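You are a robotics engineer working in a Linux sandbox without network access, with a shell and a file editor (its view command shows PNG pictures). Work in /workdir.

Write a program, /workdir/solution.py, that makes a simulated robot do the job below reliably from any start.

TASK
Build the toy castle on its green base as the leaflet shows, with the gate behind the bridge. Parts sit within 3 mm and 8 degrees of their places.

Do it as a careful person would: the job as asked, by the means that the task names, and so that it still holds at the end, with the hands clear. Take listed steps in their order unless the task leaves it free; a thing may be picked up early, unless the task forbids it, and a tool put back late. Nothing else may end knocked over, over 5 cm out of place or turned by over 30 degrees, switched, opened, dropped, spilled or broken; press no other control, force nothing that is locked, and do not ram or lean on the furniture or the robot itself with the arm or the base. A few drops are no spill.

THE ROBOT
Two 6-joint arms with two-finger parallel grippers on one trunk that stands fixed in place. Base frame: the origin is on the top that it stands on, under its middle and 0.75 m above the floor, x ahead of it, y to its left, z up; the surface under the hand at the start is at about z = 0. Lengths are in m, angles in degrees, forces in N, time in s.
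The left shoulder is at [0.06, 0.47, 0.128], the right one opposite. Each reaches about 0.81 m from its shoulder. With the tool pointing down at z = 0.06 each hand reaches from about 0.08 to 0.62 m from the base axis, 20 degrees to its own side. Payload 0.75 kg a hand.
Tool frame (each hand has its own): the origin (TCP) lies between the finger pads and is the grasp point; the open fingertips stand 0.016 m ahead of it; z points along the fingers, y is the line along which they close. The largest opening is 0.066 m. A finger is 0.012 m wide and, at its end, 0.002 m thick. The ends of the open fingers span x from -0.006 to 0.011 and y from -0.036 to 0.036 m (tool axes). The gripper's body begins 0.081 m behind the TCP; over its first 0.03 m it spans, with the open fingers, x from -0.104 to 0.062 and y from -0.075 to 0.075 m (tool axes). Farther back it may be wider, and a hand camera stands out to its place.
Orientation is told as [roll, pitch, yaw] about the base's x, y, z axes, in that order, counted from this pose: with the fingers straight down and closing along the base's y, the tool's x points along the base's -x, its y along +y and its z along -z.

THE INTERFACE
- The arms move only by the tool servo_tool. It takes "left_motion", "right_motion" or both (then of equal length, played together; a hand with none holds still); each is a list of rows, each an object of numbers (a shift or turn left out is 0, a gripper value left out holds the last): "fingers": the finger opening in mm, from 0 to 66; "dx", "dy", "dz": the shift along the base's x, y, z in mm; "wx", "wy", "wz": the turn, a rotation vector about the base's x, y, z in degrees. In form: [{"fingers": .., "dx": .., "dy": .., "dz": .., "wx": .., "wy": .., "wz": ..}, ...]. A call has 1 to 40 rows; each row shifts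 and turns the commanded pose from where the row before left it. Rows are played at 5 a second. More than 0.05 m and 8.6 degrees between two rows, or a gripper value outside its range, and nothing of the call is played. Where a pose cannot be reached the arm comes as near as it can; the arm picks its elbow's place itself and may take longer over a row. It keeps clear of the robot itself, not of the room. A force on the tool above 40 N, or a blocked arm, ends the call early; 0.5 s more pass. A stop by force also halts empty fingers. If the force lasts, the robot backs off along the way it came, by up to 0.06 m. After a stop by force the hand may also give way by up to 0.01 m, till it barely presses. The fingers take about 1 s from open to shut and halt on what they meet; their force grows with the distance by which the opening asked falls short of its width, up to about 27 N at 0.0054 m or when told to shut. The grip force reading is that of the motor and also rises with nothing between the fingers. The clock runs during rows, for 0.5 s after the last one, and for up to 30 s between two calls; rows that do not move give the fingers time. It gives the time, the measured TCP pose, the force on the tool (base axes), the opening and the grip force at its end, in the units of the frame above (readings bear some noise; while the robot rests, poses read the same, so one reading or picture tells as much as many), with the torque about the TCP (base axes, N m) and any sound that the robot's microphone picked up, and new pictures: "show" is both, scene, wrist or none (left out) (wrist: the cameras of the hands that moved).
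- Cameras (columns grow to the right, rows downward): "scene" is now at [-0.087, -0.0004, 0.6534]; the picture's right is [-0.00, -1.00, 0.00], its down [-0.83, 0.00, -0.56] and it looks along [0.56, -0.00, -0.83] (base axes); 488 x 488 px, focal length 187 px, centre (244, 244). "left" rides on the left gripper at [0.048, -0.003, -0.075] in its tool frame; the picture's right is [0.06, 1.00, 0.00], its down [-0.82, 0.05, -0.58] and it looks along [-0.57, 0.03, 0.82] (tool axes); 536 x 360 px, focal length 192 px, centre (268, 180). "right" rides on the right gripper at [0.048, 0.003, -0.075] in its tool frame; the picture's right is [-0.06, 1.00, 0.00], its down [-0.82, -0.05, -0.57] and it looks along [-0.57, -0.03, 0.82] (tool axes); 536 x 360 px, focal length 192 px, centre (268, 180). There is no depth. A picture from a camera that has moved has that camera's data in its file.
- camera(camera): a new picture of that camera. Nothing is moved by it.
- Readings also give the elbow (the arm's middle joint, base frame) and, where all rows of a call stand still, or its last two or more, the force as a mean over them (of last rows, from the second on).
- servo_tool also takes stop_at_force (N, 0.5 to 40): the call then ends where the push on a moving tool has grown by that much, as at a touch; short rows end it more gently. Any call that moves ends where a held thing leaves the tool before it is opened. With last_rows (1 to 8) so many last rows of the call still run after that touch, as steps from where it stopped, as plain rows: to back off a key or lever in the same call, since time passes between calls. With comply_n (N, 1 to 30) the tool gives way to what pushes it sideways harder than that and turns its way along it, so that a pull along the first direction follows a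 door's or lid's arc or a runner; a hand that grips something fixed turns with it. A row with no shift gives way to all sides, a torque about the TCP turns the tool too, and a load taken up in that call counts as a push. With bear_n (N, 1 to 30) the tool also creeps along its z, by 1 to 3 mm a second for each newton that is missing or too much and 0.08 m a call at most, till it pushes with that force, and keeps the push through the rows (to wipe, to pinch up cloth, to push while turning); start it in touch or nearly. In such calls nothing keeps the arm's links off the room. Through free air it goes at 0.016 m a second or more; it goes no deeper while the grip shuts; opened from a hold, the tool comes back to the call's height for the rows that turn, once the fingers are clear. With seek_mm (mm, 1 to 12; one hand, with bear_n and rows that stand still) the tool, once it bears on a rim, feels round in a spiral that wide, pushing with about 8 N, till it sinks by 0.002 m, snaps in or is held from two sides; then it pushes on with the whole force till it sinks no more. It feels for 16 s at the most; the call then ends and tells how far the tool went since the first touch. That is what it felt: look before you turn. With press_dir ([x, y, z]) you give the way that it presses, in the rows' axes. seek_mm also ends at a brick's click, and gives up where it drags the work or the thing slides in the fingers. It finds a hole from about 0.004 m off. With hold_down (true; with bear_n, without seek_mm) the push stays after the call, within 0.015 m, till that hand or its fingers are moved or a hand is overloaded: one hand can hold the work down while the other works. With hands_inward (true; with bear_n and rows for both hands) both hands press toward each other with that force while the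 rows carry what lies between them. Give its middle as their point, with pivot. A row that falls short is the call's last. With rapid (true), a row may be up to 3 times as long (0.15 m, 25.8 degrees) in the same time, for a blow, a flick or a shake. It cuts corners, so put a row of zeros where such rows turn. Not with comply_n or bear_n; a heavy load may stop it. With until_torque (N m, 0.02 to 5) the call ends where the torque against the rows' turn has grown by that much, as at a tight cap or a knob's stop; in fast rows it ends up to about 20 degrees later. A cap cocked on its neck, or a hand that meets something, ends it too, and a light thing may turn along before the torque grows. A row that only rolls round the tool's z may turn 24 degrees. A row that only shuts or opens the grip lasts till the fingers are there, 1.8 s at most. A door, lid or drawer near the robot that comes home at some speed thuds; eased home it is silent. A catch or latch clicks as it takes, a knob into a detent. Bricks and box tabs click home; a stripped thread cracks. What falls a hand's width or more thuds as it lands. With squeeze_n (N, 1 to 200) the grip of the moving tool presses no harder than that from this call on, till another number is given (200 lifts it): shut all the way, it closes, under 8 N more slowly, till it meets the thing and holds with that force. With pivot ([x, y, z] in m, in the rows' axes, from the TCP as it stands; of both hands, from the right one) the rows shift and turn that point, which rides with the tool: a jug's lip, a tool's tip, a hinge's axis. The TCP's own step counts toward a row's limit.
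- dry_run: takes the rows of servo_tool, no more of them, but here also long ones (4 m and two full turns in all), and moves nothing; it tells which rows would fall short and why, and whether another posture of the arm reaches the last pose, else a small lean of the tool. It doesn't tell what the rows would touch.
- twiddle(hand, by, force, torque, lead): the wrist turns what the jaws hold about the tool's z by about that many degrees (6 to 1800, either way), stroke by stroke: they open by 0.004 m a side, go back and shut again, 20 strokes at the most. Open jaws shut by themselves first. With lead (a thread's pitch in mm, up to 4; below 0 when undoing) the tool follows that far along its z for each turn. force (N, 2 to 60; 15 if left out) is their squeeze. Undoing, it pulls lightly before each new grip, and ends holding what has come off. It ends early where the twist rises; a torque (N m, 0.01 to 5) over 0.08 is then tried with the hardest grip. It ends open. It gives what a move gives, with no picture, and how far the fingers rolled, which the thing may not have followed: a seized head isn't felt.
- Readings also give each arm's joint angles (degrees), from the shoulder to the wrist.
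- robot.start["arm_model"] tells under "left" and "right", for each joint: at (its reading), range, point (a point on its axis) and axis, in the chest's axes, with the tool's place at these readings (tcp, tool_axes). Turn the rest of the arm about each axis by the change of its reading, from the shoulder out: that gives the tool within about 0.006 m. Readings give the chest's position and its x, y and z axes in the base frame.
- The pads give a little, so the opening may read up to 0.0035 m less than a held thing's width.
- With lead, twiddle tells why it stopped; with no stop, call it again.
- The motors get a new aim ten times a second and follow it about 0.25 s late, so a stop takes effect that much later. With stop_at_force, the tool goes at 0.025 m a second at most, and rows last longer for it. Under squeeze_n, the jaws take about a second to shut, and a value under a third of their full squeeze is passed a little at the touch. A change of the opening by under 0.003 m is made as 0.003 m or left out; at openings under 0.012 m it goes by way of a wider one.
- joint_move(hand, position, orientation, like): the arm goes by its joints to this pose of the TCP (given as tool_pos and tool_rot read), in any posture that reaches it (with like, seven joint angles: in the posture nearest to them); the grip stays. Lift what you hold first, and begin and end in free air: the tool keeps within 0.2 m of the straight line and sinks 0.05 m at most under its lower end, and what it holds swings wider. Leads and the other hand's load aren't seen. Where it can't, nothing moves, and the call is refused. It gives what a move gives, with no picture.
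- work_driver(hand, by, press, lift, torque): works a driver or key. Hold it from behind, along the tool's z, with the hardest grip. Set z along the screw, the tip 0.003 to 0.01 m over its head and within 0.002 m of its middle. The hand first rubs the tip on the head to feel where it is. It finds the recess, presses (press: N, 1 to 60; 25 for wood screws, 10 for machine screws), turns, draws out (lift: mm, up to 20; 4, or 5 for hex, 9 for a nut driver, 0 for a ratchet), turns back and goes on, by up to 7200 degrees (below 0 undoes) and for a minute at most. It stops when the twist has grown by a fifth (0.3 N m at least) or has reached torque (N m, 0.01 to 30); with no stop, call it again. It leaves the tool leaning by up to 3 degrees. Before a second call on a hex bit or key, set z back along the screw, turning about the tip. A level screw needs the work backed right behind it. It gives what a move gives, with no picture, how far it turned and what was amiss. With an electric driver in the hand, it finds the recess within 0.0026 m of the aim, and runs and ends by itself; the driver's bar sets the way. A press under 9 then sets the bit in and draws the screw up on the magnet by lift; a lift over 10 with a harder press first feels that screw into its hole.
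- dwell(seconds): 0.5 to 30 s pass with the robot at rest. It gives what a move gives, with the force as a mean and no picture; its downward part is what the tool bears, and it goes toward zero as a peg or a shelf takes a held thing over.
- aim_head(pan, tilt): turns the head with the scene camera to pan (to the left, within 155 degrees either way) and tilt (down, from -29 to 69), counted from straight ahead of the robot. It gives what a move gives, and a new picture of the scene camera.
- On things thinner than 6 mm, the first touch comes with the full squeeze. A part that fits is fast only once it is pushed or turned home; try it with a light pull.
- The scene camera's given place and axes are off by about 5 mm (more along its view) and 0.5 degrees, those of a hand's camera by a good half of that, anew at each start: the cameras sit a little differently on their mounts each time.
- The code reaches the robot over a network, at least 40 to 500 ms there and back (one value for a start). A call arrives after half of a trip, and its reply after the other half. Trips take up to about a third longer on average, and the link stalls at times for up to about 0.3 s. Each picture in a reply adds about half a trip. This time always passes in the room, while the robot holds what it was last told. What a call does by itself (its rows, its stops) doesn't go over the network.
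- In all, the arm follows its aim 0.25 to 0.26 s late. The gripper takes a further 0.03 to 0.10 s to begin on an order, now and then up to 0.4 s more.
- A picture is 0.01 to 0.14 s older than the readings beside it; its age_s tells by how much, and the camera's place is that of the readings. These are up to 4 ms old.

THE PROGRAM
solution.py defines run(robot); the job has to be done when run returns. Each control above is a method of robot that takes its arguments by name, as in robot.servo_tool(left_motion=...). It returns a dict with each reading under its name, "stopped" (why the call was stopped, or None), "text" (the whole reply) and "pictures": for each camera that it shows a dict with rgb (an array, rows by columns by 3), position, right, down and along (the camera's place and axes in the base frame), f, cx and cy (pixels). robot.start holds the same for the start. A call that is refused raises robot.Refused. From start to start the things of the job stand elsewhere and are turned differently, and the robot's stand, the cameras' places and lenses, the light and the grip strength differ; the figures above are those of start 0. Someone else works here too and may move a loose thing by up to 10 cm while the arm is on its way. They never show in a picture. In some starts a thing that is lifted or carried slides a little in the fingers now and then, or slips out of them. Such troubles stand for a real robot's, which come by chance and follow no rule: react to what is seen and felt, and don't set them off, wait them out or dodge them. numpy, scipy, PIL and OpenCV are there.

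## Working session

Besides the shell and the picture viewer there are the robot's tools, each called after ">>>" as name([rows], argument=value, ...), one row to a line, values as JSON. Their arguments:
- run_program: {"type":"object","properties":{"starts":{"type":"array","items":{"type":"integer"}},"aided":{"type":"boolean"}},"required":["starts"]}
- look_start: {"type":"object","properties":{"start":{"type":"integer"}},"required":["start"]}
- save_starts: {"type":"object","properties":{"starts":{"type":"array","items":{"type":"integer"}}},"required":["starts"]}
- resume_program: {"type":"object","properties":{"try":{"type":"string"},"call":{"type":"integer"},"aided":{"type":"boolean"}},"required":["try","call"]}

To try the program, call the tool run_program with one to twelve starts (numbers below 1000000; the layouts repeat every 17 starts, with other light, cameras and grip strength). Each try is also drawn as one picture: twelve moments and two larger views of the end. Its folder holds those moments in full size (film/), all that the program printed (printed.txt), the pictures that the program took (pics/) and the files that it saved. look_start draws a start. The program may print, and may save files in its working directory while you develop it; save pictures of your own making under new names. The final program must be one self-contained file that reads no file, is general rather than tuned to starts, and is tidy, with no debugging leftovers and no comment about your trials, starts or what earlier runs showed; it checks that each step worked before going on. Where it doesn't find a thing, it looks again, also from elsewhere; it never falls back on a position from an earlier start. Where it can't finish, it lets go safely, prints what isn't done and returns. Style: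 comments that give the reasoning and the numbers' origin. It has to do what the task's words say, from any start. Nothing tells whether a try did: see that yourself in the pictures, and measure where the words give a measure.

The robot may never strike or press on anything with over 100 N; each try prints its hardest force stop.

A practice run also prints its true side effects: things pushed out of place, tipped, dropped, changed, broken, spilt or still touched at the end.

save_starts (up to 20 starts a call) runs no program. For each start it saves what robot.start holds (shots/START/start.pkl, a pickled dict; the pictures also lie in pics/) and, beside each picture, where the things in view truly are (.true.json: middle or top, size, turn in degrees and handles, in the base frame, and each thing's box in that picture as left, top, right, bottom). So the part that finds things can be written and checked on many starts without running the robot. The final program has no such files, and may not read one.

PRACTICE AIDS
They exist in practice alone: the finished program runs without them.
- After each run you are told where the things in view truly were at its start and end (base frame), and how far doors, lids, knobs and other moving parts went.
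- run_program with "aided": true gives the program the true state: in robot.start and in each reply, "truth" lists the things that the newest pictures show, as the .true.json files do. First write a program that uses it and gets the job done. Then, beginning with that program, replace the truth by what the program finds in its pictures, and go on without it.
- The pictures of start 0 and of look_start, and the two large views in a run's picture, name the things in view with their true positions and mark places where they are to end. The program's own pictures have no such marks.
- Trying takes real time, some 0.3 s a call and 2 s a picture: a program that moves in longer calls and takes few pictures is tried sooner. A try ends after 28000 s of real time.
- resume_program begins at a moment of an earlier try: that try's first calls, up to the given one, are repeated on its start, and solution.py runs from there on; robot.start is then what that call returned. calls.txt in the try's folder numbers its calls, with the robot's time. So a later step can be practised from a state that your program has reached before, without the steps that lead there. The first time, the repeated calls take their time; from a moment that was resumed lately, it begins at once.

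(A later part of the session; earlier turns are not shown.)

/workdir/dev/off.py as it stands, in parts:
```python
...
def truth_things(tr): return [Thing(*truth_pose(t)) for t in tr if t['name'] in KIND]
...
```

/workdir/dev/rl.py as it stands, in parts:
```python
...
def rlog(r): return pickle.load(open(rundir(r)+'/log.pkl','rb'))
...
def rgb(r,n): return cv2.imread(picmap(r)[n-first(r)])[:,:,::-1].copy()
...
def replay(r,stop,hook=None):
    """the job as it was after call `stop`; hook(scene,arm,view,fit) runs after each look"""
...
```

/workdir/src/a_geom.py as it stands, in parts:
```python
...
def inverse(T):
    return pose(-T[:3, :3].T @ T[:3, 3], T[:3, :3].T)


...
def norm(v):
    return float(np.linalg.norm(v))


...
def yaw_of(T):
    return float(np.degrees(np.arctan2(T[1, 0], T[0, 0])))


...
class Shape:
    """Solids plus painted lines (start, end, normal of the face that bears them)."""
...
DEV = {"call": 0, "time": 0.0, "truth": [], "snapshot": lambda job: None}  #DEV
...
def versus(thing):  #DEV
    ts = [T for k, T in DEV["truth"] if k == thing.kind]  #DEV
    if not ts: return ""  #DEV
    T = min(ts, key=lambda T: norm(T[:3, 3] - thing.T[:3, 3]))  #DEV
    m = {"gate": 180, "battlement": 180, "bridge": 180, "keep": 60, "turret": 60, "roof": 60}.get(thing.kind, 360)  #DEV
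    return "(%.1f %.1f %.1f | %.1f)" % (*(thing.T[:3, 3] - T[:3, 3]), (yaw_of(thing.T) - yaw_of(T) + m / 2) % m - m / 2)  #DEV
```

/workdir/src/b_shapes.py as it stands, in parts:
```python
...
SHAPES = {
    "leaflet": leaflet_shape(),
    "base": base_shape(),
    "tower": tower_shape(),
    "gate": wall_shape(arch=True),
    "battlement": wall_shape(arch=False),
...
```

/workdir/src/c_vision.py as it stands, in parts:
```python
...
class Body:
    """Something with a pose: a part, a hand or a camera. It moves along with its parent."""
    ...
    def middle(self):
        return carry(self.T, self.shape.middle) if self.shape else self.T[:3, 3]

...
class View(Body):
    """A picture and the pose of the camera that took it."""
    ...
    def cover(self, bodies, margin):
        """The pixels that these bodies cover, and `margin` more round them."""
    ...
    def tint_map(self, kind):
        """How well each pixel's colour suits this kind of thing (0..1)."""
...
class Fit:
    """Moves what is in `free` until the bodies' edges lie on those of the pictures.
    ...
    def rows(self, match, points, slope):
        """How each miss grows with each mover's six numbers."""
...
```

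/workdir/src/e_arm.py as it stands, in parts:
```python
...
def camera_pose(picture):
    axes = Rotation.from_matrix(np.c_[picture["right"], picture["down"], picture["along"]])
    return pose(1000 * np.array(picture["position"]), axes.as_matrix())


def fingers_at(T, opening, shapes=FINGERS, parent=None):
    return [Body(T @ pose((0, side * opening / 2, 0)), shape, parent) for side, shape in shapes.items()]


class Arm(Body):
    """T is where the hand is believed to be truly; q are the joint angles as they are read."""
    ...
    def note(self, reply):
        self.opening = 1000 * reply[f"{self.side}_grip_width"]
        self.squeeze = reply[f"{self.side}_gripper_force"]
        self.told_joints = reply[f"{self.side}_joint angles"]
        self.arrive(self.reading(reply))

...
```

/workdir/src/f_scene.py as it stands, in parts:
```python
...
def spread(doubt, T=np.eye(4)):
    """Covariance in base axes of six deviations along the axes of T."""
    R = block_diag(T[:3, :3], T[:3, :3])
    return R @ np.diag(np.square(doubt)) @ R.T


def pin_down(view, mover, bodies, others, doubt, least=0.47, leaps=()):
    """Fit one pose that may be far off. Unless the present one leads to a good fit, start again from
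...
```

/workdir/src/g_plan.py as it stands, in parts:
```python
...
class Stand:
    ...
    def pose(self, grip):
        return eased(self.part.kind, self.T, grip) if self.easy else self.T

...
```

View /workdir/tmp/a.png

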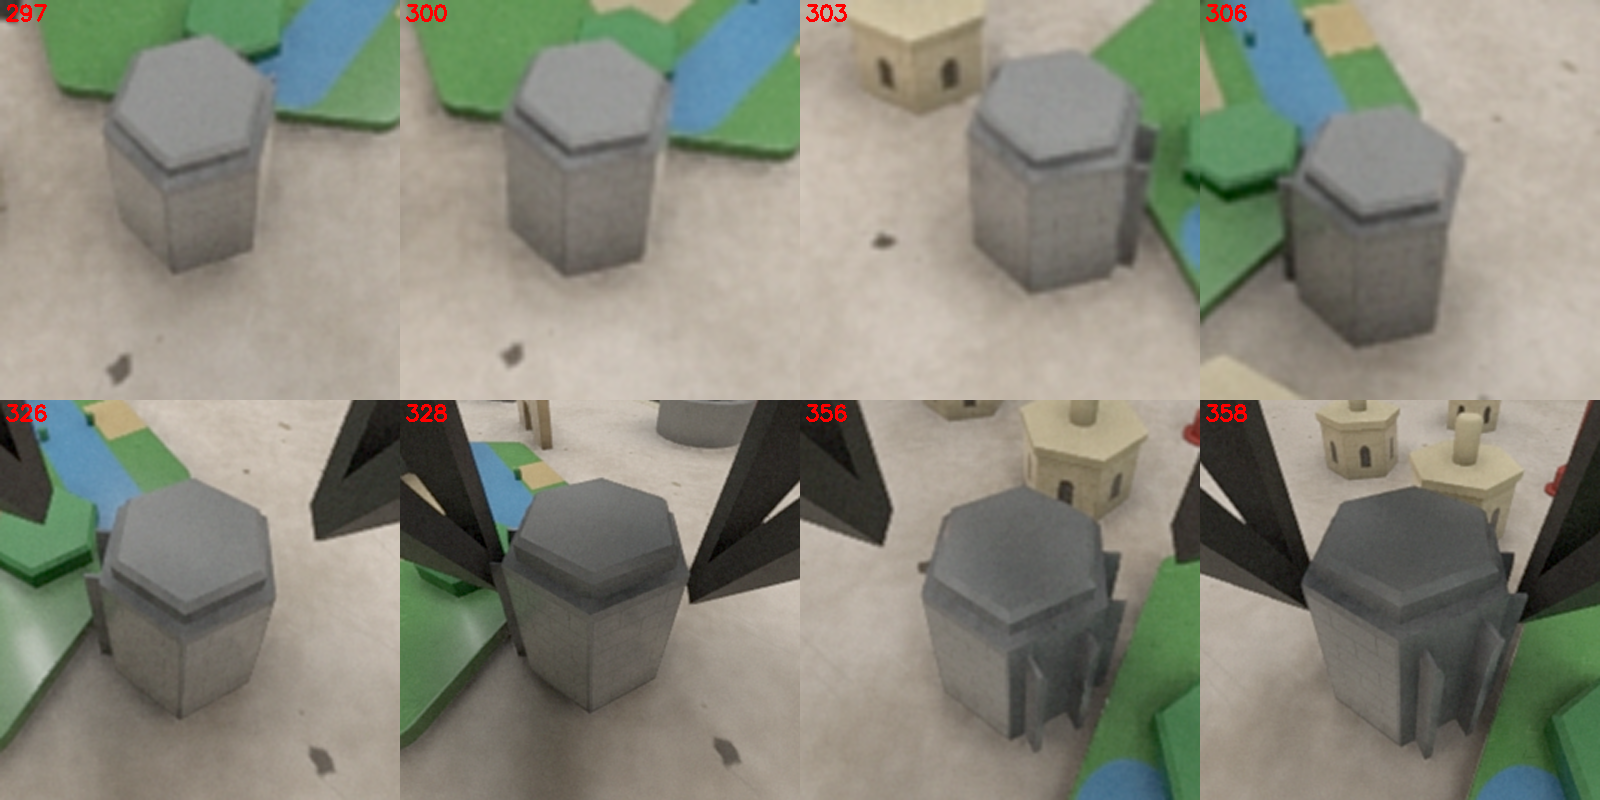

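```bash
cd /workdir/dev; cat > q12.py <<'E'
from off import *
from rl import *
import f_scene, d_search
os.environ['TRACE']='0'
old=d_search.face
def face2(thing,views,others,doubt,reaches=(2.5,2)):
    v=thing.votes.copy(); T=thing.T; old(thing,views,others,doubt,reaches)
    if thing.kind=='tower' and norm(thing.T[:2,3]-[263,162])<20:
        k=round((yaw_of(thing.T)-yaw_of(T))/60)%6
        print(DEV['call'],len(views),'turn',k,'gain',np.roll(thing.votes,k)-v,'votes',thing.votes,thing.T[:3,3],round(yaw_of(thing.T),1),versus(thing))
f_scene.face=face2
def hook(S,arm,view,q):
    for t in S.parts:
        if t.kind=='tower' and not t.parent and norm(t.T[:2,3]-[263,162])<20: print('   look',DEV['call'],arm.side,t.T[:3,3],round(yaw_of(t.T),1),q.get(t),versus(t))
for stop in (321,351,360): replay('020_start16',stop,hook)
E
python q12.py
```

```text
end
end
   look 356 left [260.8  166.29   0.08] -128.2 0.6318131410767661 (4.8 10.6 0.1 | -60.2)
358 1 turn 1 gain [235.09 387.64 326.2  302.93 284.7  169.68] votes [752.   481.11 287.04 499.5  545.45 636.81] [260.68 166.14   0.08] -67.9 (4.7 10.5 0.1 | 0.1)
   look 358 left [260.68 166.14   0.08] -67.9 0.6152789581153688 (4.7 10.5 0.1 | 0.1)
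Trouble: the left arm cannot reach that far.
end
```

```bash
cd /workdir/dev; sed -i 's/(321,351,360)/(318,348)/' q12.py; python q12.py
```

```text
Trouble: test drop.
300 1 turn 0 gain [69.19 54.14 41.01 28.54 29.63 56.77] votes [131.8   97.27  69.83  52.62  66.51 114.28] [263.08 163.83   0.18] -67.1 (5.0 10.1 0.2 | 1.9)
   look 300 left [263.08 163.83   0.18] -67.1 0.7948919482095672 (5.0 10.1 0.2 | 1.9)
303 1 turn 0 gain [55.53 43.39 23.32  9.45  3.24 38.69] votes [187.33 140.65  93.15  62.08  69.75 152.98] [262.67 164.63   0.62] -68.0 (4.6 10.9 0.6 | 1.0)
   look 303 left [262.67 164.63   0.62] -68.0 0.6437120086333217 (4.6 10.9 0.6 | 1.0)
306 1 turn 0 gain [47.23 28.62 10.74 -1.42 24.8  44.67] votes [234.55 169.27 103.89  60.66  94.56 197.65] [262.94 163.96  -0.04] -67.9 (4.9 10.3 -0.0 | 1.1)
   look 306 left [262.94 163.96  -0.04] -67.9 0.6743032096694442 (4.9 10.3 -0.0 | 1.1)
306 4 turn 0 gain [202.87 147.76  77.03  44.55  91.   193.14] votes [202.87 147.76  77.03  44.55  91.   193.14] [262.86 164.29   0.43] -67.9 (4.8 10.6 0.4 | 1.1)
306 4 turn 0 gain [208.06 148.49  78.48  52.04  98.87 197.3 ] votes [208.06 148.49  78.48  52.04  98.87 197.3 ] [262.88 164.29   0.39] -68.0 (4.8 10.6 0.4 | 1.0)
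306 4 turn 4 gain [ 85.41  47.94  94.85 201.42 204.81 145.78] votes [204.81 145.78  85.41  47.94  94.85 201.42] [262.86 164.3    0.43] -68.0 (4.8 10.6 0.4 | 1.0)
306 4 turn 5 gain [149.96  82.93  51.74  90.92 199.5  209.82] votes [209.82 149.96  82.93  51.74  90.92 199.5 ] [262.88 164.26   0.38] -68.2 (4.8 10.6 0.4 | 0.8)
306 4 turn 3 gain [ 46.38  90.13 196.96 205.96 139.06  79.99] votes [205.96 139.06  79.99  46.38  90.13 196.96] [262.89 164.33   0.42] -67.8 (4.8 10.6 0.4 | 1.2)
306 4 turn 3 gain [ 12.74  14.64  89.38 129.21  89.94   8.26] votes [129.21  89.94   8.26  12.74  14.64  89.38] [263.71 162.17  63.15] -67.0 (5.6 8.5 63.1 | 2.0)
306 4 turn 2 gain [ 92.52 201.46 203.49 147.54  77.91  41.53] votes [203.49 147.54  77.91  41.53  92.52 201.46] [262.86 164.29   0.43] -67.9 (4.8 10.6 0.4 | 1.1)
312 1 turn 5 gain [ 2.87 -0.6   3.9  15.04 16.39 23.34] votes [23.34  2.87 -0.6   3.9  15.04 16.39] [263.79 162.69   0.02] -127.3 (5.7 9.0 0.0 | -58.3)
   look 312 right [263.79 162.69   0.02] -127.3 0.4849293030225885 (5.7 9.0 0.0 | -58.3)
318 1 turn 0 gain [ 11.01  11.29 -11.34  -4.36  11.33   1.25] votes [ 34.34  14.16 -11.94  -0.45  26.37  17.64] [263.8  162.56   0.02] -128.1 (5.7 8.9 0.0 | -59.1)
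   look 318 left [263.8  162.56   0.02] -128.1 0.47256964561795645 (5.7 8.9 0.0 | -59.1)
end
326 1 turn 0 gain [ -5.1  -23.71 -61.44 -94.63 -46.19  10.28] votes [ 29.24  -9.55 -73.38 -95.08 -19.82  27.92] [264.23 161.83   0.02] -128.3 (6.2 8.1 0.0 | -59.3)
   look 326 left [262.93 165.01   0.06] -128.1 0.8170758141685148 (4.9 11.3 0.1 | -59.1)
328 1 turn 0 gain [352.25 360.9  241.82  83.72 203.57 328.82] votes [381.49 351.34 168.44 -11.36 183.76 356.74] [263.22 165.15   0.06] -128.3 (5.1 10.5 0.1 | -59.3)
   look 328 left [263.22 165.15   0.06] -128.3 0.8283226229252905 (5.1 10.5 0.1 | -59.3)
Trouble: the fingers have not shut on the tower as they should.
342 1 turn 0 gain [20.73 10.35  0.73  5.78 20.01 14.32] votes [402.22 361.69 169.17  -5.57 203.77 371.06] [261.95 163.72   0.06] -128.6 (6.0 8.0 0.1 | -60.6)
   look 342 right [261.95 163.72   0.06] -128.6 0.626097526020319 (6.0 8.0 0.1 | -60.6)
348 1 turn 0 gain [ -0.5    2.66 -14.26 -10.31  11.03   4.72] votes [401.72 364.36 154.91 -15.89 214.8  375.78] [262.05 163.34   0.06] -128.0 (6.0 7.7 0.1 | -60.0)
   look 348 left [262.05 163.34   0.06] -128.0 0.4474125795710831 (6.0 7.7 0.1 | -60.0)
end
```

```bash
cd /workdir/dev; cat > f1.py <<'E'
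"""facing cues for loose standing towers in logged pictures -> tmp/facing.pkl"""
from off import *
from rl import *
os.environ['TRACE']='0'
RIBS=Shape(SHAPES['tower'].solids[2:]); CORE=Shape(SHAPES['tower'].solids[:2])
out=[]
for r in ['010_start0','012_start2','012_start4','015_start3','015_start8','015_start9','016_start6','017_start7','018_start10','020_start11','020_start16']:
    L=rlog(r); n=0
    class R: start=L[0][2]
    arms={s:Arm(R,s) for s in ('left','right')}; arm=arms['left']
    for c,(nm,kw,rep) in enumerate(L):
        if c and isinstance(rep,dict) and 'left_tool_pos' in rep: arm.note(rep)
        if nm!='camera' or kw['camera']!='left' or 'truth' not in rep: continue
        things=truth_things(rep['truth'])
        if not all(abs(t.T[2,3])<1 or min(abs(t.T[2,3]-z) for z in (12,74))<1 for t in things): continue
        loose=[t for t in things if t.kind=='tower' and abs(t.T[2,3])<1]
        if not loose or len(things)<3: continue
        n+=1
        if n>22: break
        pic={**rep['pictures']['left'],'rgb':rgb(r,c)}
        view=View(pic,camera_pose(pic)@inverse(arm.told_mount)@arm.mount); T=view.T@inverse(arm.mount)
        view.hidden|=view.cover(fingers_at(T,arm.opening),3); view.hidden[-8:]=True
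        if not pin_down(view,view,things,things,spread((7,7,4,2,2,2.5)),0.6): continue
        for t in loose:
            start=t.T; rows=[]
            taken=view.cover([o for o in things if o is not t and o.kind!='base'],1)|view.hidden
            for k in range(6):
                t.T=start@pose(yaw=60*k); fit=Fit([view],[t],{t:(1.5,1.5,.02,.02,.02,2)},things,(2.5,2))
                m=view.cover([Body(t.T,RIBS)],0)&~view.cover([Body(t.T,CORE)],1)&~taken
                rows.append([*fit.tally[t],view.tint_map('tower')[m].sum(dtype=float),m.sum()])
            t.T=start
            if rows[0][1]>70: out.append((r,c,norm(view.T[:3,3]-t.middle()),np.array(rows)))
    print(r,len(out),flush=True)
pickle.dump(out,open('/workdir/tmp/facing.pkl','wb'))
E
time python f1.py
```

```text
010_start0 27
012_start2 47
012_start4 69
015_start3 91
015_start8 116
015_start9 140
016_start6 159
017_start7 172
018_start10 203
020_start11 236
020_start16 274
real	1m19.431s
user	1m18.551s
sys	0m0.565s
```

```bash
cd /workdir && wc -l src/* && ls dev tmp | head -100
```

```text
   212 src/a_geom.py
   154 src/b_shapes.py
   324 src/c_vision.py
   228 src/d_search.py
   255 src/e_arm.py
   211 src/f_scene.py
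   289 src/g_plan.py
   461 src/h_job.py
   103 src/z_dev.py
  2237 total
dev:
c1.py
cal.py
cal_finger.py
carve.py
e1.py
e2.py
e3.py
e4.py
f1.py
g1.py
j1.py
j2.py
k1.py
off.py
p1.py
p2.py
p3.py
pm.py
q1.py
q10.py
q11.py
q12.py
q2.py
q3.py
q4.py
q5.py
q6.py
q7.py
q8.py
q9.py
r1.py
rl.py
s1.py
s2.py
t1.py
t2.py
t3.py
t4.py
t5.py
t6.py
t7.py
tr.sh
tri.py
v1.py
v2.py
x_roof.py
xlib.py

tmp:
a.png
a.txt
b.png
b.txt
base.py
bound.pkl
c.png
carve.pkl
facing.pkl
locked.pkl
m0.png
m1.png
m2.png
p1a.txt
p1b.txt
pa.txt
pb.txt
s2.pkl
t2.pkl
t5.pkl
t7.pkl
v.py
```

```bash
cd /workdir && cat src/a_geom.py src/b_shapes.py
```

```text
import collections
import contextlib
import copy
import functools
import itertools

import cv2
import numpy as np
from scipy.linalg import block_diag
from scipy.spatial import ConvexHull, cKDTree
from scipy.spatial.transform import Rotation

# ---------------------------------------------------------------------------------------------
# Poses. Lengths are in mm and angles in degrees throughout; a pose is a 4 x 4 matrix.
# ---------------------------------------------------------------------------------------------

UP = np.array([0.0, 0.0, 1.0])


def turn(*rotvec):
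    """Rotation matrix of a rotation vector."""
    return cv2.Rodrigues(np.radians(np.array(rotvec, float).reshape(3)))[0]


def rotvec(R):
    return np.degrees(Rotation.from_matrix(R[:3, :3]).as_rotvec())


def pose(p=(0, 0, 0), R=None, yaw=0.0):
    T = np.eye(4)
    T[:3, :3] = turn(0, 0, yaw) if R is None else R
    T[:3, 3] = p
    return T


def as_pose(six):
    return pose(six[:3], turn(six[3:]))


def inverse(T):
    return pose(-T[:3, :3].T @ T[:3, 3], T[:3, :3].T)


def carry(T, points):
    return np.asarray(points, float) @ T[:3, :3].T + T[:3, 3]


def shifted(T, shift):
    return pose(T[:3, 3] + shift, T[:3, :3])


def nudge(step, pivot):
    """The motion that turns by step[3:] about the pivot and then shifts by step[:3]."""
    R = turn(step[3:])
    return pose(pivot + step[:3] - R @ pivot, R)


def offset(A, B):
    """Shift and turn that lead from pose A to pose B, as six numbers."""
    return np.r_[B[:3, 3] - A[:3, 3], rotvec(B[:3, :3] @ A[:3, :3].T)]


def between(A, B, share):
    return nudge(share * offset(A, B), A[:3, 3]) @ A


def norm(v):
    return float(np.linalg.norm(v))


def unit(v):
    return v / np.maximum(np.linalg.norm(v, axis=-1, keepdims=True), 1e-9)


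def yaw_of(T):
    return float(np.degrees(np.arctan2(T[1, 0], T[0, 0])))


def lean_of(T):
    return float(np.degrees(np.arccos(np.clip(T[2, 2], -1, 1))))


def grid(*axes):
    return np.array(list(itertools.product(*axes)), float)


def span(half, step):
    return np.arange(-(half // step), half // step + 1) * step


# ---------------------------------------------------------------------------------------------
# Shapes: unions of convex solids, with points along their edges to look for in the pictures.
# ---------------------------------------------------------------------------------------------

class Solid:
    """Convex hull of some corners. Edges bent by less than `smooth` only show as its outline."""

    def __init__(self, corners, smooth=0.0):
        self.corners, self.smooth = np.asarray(corners, float), smooth
        planes = []
        for plane in ConvexHull(self.corners).equations:
            if not any(np.allclose(plane, known, atol=1e-5) for known in planes):
                planes.append(plane)
        self.planes = np.array(planes)
        self.middle = (self.corners.min(0) + self.corners.max(0)) / 2
        self.radius = np.linalg.norm(self.corners - self.middle, axis=1).max()

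    def distance(self, points):
        """Signed distance, exact in front of a face and a little short near edges."""
        return (points @ self.planes[:, :3].T + self.planes[:, 3]).max(-1)

    def edges(self):
        on = np.abs(self.corners @ self.planes[:, :3].T + self.planes[:, 3]) < 1e-4
        for i, j in itertools.combinations(range(len(self.corners)), 2):
            faces = np.flatnonzero(on[i] & on[j])
            if len(faces) == 2:
                left, right = self.planes[faces, :3]
                soft = left @ right > np.cos(np.radians(self.smooth))
                yield self.corners[i], self.corners[j], left, right, soft


class Shape:
    """Solids plus painted lines (start, end, normal of the face that bears them)."""

    def __init__(self, solids, lines=(), spacing=2.0):
        self.solids = solids
        lines = np.array(lines, float).reshape(-1, 3, 3)
        self.corners = np.vstack([s.corners for s in solids] or list(lines[:, :2]))
        self.middle = (self.corners.min(0) + self.corners.max(0)) / 2
        self.radius = np.linalg.norm(self.corners - self.middle, axis=1).max()
        edges = [edge for solid in solids for edge in solid.edges()]
        edges += [(a, b, n, n, False) for a, b, n in lines]
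        rows = []
        for k, (a, b, left, right, soft) in enumerate(edges):
            count = max(1, round(norm(b - a) / spacing))
            for share in (np.arange(count) + 0.5) / count:
                rows.append([*(a + share * (b - a)), *(b - a) / count, *left, *right, soft, k])
        rows = np.array(rows)
        # Probe a small circle round each point. Where solids meet flush, or the point is buried,
        # there is no edge to see; elsewhere the free probes tell the way out of the material.
        along = unit(rows[:, 3:6])
        angles = np.radians(np.arange(24) * 15 + 4)[:, None, None]
        circle = np.cos(angles) * rows[:, 6:9] + np.sin(angles) * np.cross(along, rows[:, 6:9])
        free = self.distance(rows[:, :3] + 0.1 * circle) > 0
        painted = (rows[:, 6:9] == rows[:, 9:12]).all(1)
        real = (free.sum(0) > 1) & ((free.sum(0) != 12) | painted)
        rows = rows[real]
        self.points, self.steps = rows[:, :3], rows[:, 3:6]
        self.left, self.right = rows[:, 6:9], rows[:, 9:12]
        self.soft, self.edge = rows[:, 12] > 0, rows[:, 13].astype(int)
        self.out = unit((circle * free[..., None]).sum(0) + 1e-3 * circle[0])[real]
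        # A thinner set of points for clearances, and some inside for the colour and the balance.
        skin = np.vstack([self.corners, self.points])
        self.skin = skin[np.unique(skin // 4, axis=0, return_index=True)[1]]
        cloud = np.random.default_rng(0).uniform(self.corners.min(0), self.corners.max(0), (4000, 3))
        self.inside = cloud[self.distance(cloud) < 0]

    def distance(self, points):
        distance = np.full(points.shape[:-1], np.inf)
        for solid in self.solids:
            distance = np.minimum(distance, solid.distance(points))
        return distance

    def meets(self, eye, rays):
        """At which share of each line from the eye to eye + ray it meets the shape; 1 if it does not."""
        shares, ways = np.ones(len(rays)), unit(rays)
        for solid in self.solids:
            to = solid.middle - eye
            near = np.flatnonzero(to @ to - np.maximum(ways @ to, 0) ** 2 < solid.radius ** 2)
            if near.size:
                rate = rays[near] @ solid.planes[:, :3].T
                rate[rate == 0] = 1e-12
                t = -(solid.planes[:, :3] @ eye + solid.planes[:, 3]) / rate
                enters, leaves = np.where(rate < 0, t, 0).max(1), np.where(rate > 0, t, 1).min(1, initial=1)
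                shares[near] = np.minimum(shares[near], np.where(enters < leaves, enters, 1))
        return shares


def rings(levels, sides, at=(0, 0)):
    """Corners of regular polygons given as (z, width); the first corner points along x."""
    angles = np.arange(sides) * 2 * np.pi / sides
    stretch = 1 / np.cos(np.pi / 6) if sides == 6 else 1.0  # hexagons are measured across flats
    return [(at[0] + stretch * width / 2 * np.cos(a), at[1] + stretch * width / 2 * np.sin(a), z)
            for z, width in levels for a in angles]


def hexagon(*levels, at=(0, 0)):
    return Solid(rings(levels, 6, at))


def cylinder(*levels, at=(0, 0)):
    return Solid(rings(levels, 16, at), 30)


def box(xs, ys, zs):
    return Solid(grid(xs, ys, zs))


def polyline(points, normal):
    return [(a, b, normal) for a, b in zip(points[:-1], points[1:])]
import os, time, pickle  #DEV
np.set_printoptions(precision=2, suppress=True, linewidth=170)  #DEV
DEV = {"call": 0, "time": 0.0, "truth": [], "snapshot": lambda job: None}  #DEV
def trace(*words, level=1):  #DEV
    if os.environ.get("TRACE") is None: print(f"{DEV['call']:4d} {DEV['time']:6.1f}", *words, file=open("trace.txt", "a")) if level < 3 else None  #DEV
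    elif level <= int(os.environ["TRACE"]): print(f"{DEV['call']:4d}", *words)  #DEV
def versus(thing):  #DEV
    ts = [T for k, T in DEV["truth"] if k == thing.kind]  #DEV
    if not ts: return ""  #DEV
    T = min(ts, key=lambda T: norm(T[:3, 3] - thing.T[:3, 3]))  #DEV
    m = {"gate": 180, "battlement": 180, "bridge": 180, "keep": 60, "turret": 60, "roof": 60}.get(thing.kind, 360)  #DEV
    return "(%.1f %.1f %.1f | %.1f)" % (*(thing.T[:3, 3] - T[:3, 3]), (yaw_of(thing.T) - yaw_of(T) + m / 2) % m - m / 2)  #DEV
from a_geom import *  #DEV


# ---------------------------------------------------------------------------------------------
# The kit, measured from close pictures to about 0.3 mm. Each part stands on z = 0 of its frame.
# ---------------------------------------------------------------------------------------------

PLATE, STUD_CIRCLE, PINS = 12.0, 85.0, (-65.0, -95.0)
TOWER_SHOULDER, TURRET_CAP, KEEP_CAP = 61.8, 45.0, 127.9


def polar(radius, angle, z=0.0):
    return turn(0, 0, angle) @ [radius, 0, z]


def loop(points, normal):
    return polyline([*points, points[0]], normal)


def mouth(width, sides=6):
    return loop(rings([(0, width)], sides), -UP)


def windows(radius, half, sill, spring):
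    arch = [(half * np.cos(a), spring + half * np.sin(a)) for a in np.radians(np.arange(0, 181, 45))]
    return [line for R in (turn(0, 0, a) for a in range(30, 360, 60))
            for line in loop([R @ [radius, y, z] for y, z in [(half, sill), *arch, (-half, sill)]], R[:, 0])]


def base_shape():
    """x points to the rear stud; sand, moat and path are painted on."""
    plate = [turn(0, 0, a) @ [half, side * (half * np.tan(np.pi / 6) - 4), z]
             for z, half in ((0, 125.6), (PLATE - 0.6, 125.6), (PLATE, 125.0))
             for a in range(0, 360, 60) for side in (-1, 1)]
    solids = [Solid(plate, 35), hexagon((PLATE, 26.6), (23.9, 26.6), (26.2, 23))]
    solids += [hexagon((PLATE, 44.6), (21.85, 44.6), (24.1, 40.8), at=polar(STUD_CIRCLE, a))
               for a in (0, 120, 240)]
    solids += [cylinder((PLATE, 5.7), (20.5, 5.7), (22, 3.4), at=(x, 0)) for x in PINS]
    lines = loop([polar(STUD_CIRCLE, a, PLATE) for a in (0, 120, 240)], UP)
    lines += [((x, -y, PLATE), (x, y, PLATE), UP) for x, y in ((-61.3, 70), (-94.3, 80))]
    lines += polyline([(x, y, PLATE) for x, y in ((-123, 20.3), (-97.7, 20.3), (-97.7, -20.3), (-123, -20.3))], UP)
    return Shape(solids, lines)


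def tower_shape():
    """x points between the two slots, which is toward the castle's middle."""
    solids = [hexagon((0, 52.1), (TOWER_SHOULDER, 52.1)),
              hexagon((TOWER_SHOULDER, 44.75), (67.8, 44.75), (70, 40.9))]
    solids += [Solid([turn(0, 0, a) @ [x, side * y, z] for x in (25.5, 32.8) for y in (6.7, 9.5) for z in (0, 55.3)])
               for a in (-30, 30) for side in (-1, 1)]
    return Shape(solids, mouth(46.8))


def wall_shape(arch):
    thick = (-5.9, 5.9)
    solids = [box((x - 6, x + 6), thick, (50, 58)) for x in (-30.4, -10.15, 10.15, 30.4)]
    if not arch:
        return Shape(solids + [box((-47, 47), thick, (0, 50))])
    for side in (-1, 1):
        haunch = ((16.5, 23.8), (16.5, 50), (4.3, 50), (4.3, 35.8))
        solids += [box((side * 16.5, side * 47), thick, (0, 50)),
                   Solid([(side * x, y, z) for x, z in haunch for y in thick])]
    return Shape(solids + [box((-4.3, 4.3), thick, (35.8, 50))])


def bridge_shape():
    solids = [box((-28, 28), (-18.3, 18.3), (0, 5.2))]
    solids += [box((-28, 28), (side * 18.3, side * 21.8), (0, 17.3)) for side in (-1, 1)]
    return Shape(solids, [line for x in (-15, 15) for z, normal in ((5.2, UP), (0, -UP))
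                          for line in loop(rings([(z, 7.7)], 12, (x, 0)), normal)])


def leaflet_shape():
    """A board that leans back by 30 degrees, with the rules between its panels."""
    R = turn(0, 30, 0)
    rules = [((-208, z), (208, z)) for z in (7, 97, 184, 270)] + [((y, 97), (y, 270)) for y in (-103, 0, 103)]
    return Shape([Solid(grid((0, 1), (-211, 211), (0, 302)) @ R.T)],
                 [(R @ [0, *a], R @ [0, *b], -R[:, 0]) for a, b in rules], 5.0)


SHAPES = {
    "leaflet": leaflet_shape(),
    "base": base_shape(),
    "tower": tower_shape(),
    "gate": wall_shape(arch=True),
    "battlement": wall_shape(arch=False),
    "bridge": bridge_shape(),
    "keep": Shape([hexagon((0, 34.2), (118.9, 34.2)), hexagon((118.9, 40.2), (KEEP_CAP, 40.2)),
                   cylinder((KEEP_CAP, 6), (137, 6), (140, 3.4))],
                  windows(17.1, 2.25, 93.4, 108.5) + mouth(28.7)),
    "turret": Shape([hexagon((0, 52.2), (39.9, 52.2)), hexagon((39.9, 56.1), (TURRET_CAP, 56.1)),
                     cylinder((TURRET_CAP, 13.7), (67.8, 13.7), (69, 11.2))],
                    windows(26.1, 3.9, 9.9, 23.2) + mouth(46.8)),
    "flag": Shape([cylinder((0, 23.2), (3.2, 23.2)), cylinder((3.2, 14.5), (17.9, 14.5)),
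                   cylinder((17.9, 4.75), (70, 4.75)),
                   Solid([(x, y, z) for x, z in ((1.5, 48), (1.5, 67.7), (30, 58.2)) for y in (-0.6, 0.6)])],
                  mouth(7.2, 12), 1.0),
    "roof": Shape([hexagon((0, 70.4), (99, 4))]),
}

# The smallest turn about its own axis that leaves each thing as it was.
REPEAT = {"leaflet": 360, "base": 360, "tower": 360, "gate": 180, "battlement": 180, "bridge": 180,
          "keep": 60, "turret": 60, "flag": 360, "roof": 60}
HOLLOW = ("tower", "turret", "keep", "roof")
FACINGS = {"base": 6, "tower": 6, "flag": 12}  # turns that are tried where they look nearly alike

# Colours against the bare table, as logarithms of brightness, red / green and green / blue: the
# middle and the spread. Seen like that, they hardly change with the light or the camera.
TINTS = {"leaflet": ((-0.3, 0, 0), (1, 0.3, 0.3)),
         "base": ((-0.7, -0.6, 0.55), (0.5, 0.25, 0.25)),
         "tower": ((-0.9, -0.06, -0.04), (0.5, 0.06, 0.06)),
         "gate": ((-0.55, 0.12, 0.3), (0.45, 0.08, 0.12)),
         "battlement": ((-0.8, -0.05, -0.04), (0.45, 0.06, 0.06)),
         "bridge": ((-1.3, 0.3, 0.26), (0.6, 0.13, 0.15)),
         "keep": ((-0.3, 0, 0.04), (0.45, 0.05, 0.05)),
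         "turret": ((-0.3, 0.02, 0.17), (0.5, 0.06, 0.06)),
         "flag": ((-1.0, 0.85, 0.08), (0.6, 0.4, 0.2)),
         "roof": ((-1.45, 0.31, 0.06), (0.5, 0.12, 0.09))}


# ---------------------------------------------------------------------------------------------
# The robot. The fingers are given shut, in the tool's axes; each moves by half the opening.
# ---------------------------------------------------------------------------------------------

def finger_edges(side):
    """The edges that stand out against the table in the hand's own picture."""
    ends = [((-1.8, 0.1, 16.3), (-22.1, 5.7, -40)), ((8.1, 0.1, 16.3), (-1.8, 0.1, 16.3)),
            ((8.1, 1.9, 16.3), (16.2, 19.5, -24.4)), ((24.4, 9, -43.1), (24.4, 22, -43.1))]
    return Shape([], [(*np.multiply(pair, [1, side, 1]), (1, 0, 0)) for pair in ends], 1.0)


def finger_shape(side):
    blade = [(x, y, 16.3) for x in (-1.8, 8.1) for y in (0.1, 1.9)]
    blade += [(-25, 6.5, -48), (21, 5, -38), (19, 25, -37), (-24, 26, -48)]
    return Shape([Solid(np.multiply(blade, [1, side, 1])),
                  box((-24, 24.6), (side * 5.6, side * 27), (-43, -56)),
                  box((-20, 19), (side * 6, side * 36), (-56, -81))], spacing=6.0)


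FINGER_EDGES = {side: finger_edges(side) for side in (1, -1)}
FINGERS = {side: finger_shape(side) for side in (1, -1)}
TIP = np.array([3.0, 0.0, 15.0])  # the pads lean inward, so they bear at their very ends

# Within its stated bounds the gripper's body is a cross, as the other hand's camera shows: the
# fingers' rail, a camera on either side of it, and the wrist behind.
GRIPPER = Shape([box((-28, 26), (-76, 76), (-73, -112)), box((26, 64), (-17, 17), (-68, -125)),
                 box((-45, -28), (-32, 32), (-76, -112)), box((-106, -28), (-27, 27), (-88, -145)),
                 box((-48, 48), (-42, 42), (-112, -235))], spacing=6.0)
FOREARM = Shape([box((-38, 38), (-38, 38), (0, -300))], spacing=10.0)

# An arm's foot. Dry runs tell its size: the robot keeps its hands some 3 mm clear of this.
PEDESTAL = Shape([Solid(np.vstack([grid((-x, x), (-y, y), (0, 83)) for x, y in ((106, 50), (59, 97))])),
                  cylinder((83, 126), (150, 126))], spacing=10.0)
CAMERA_POST = Shape([cylinder((0, 108), (25, 108)), cylinder((25, 70), (560, 70))], spacing=10.0)
```

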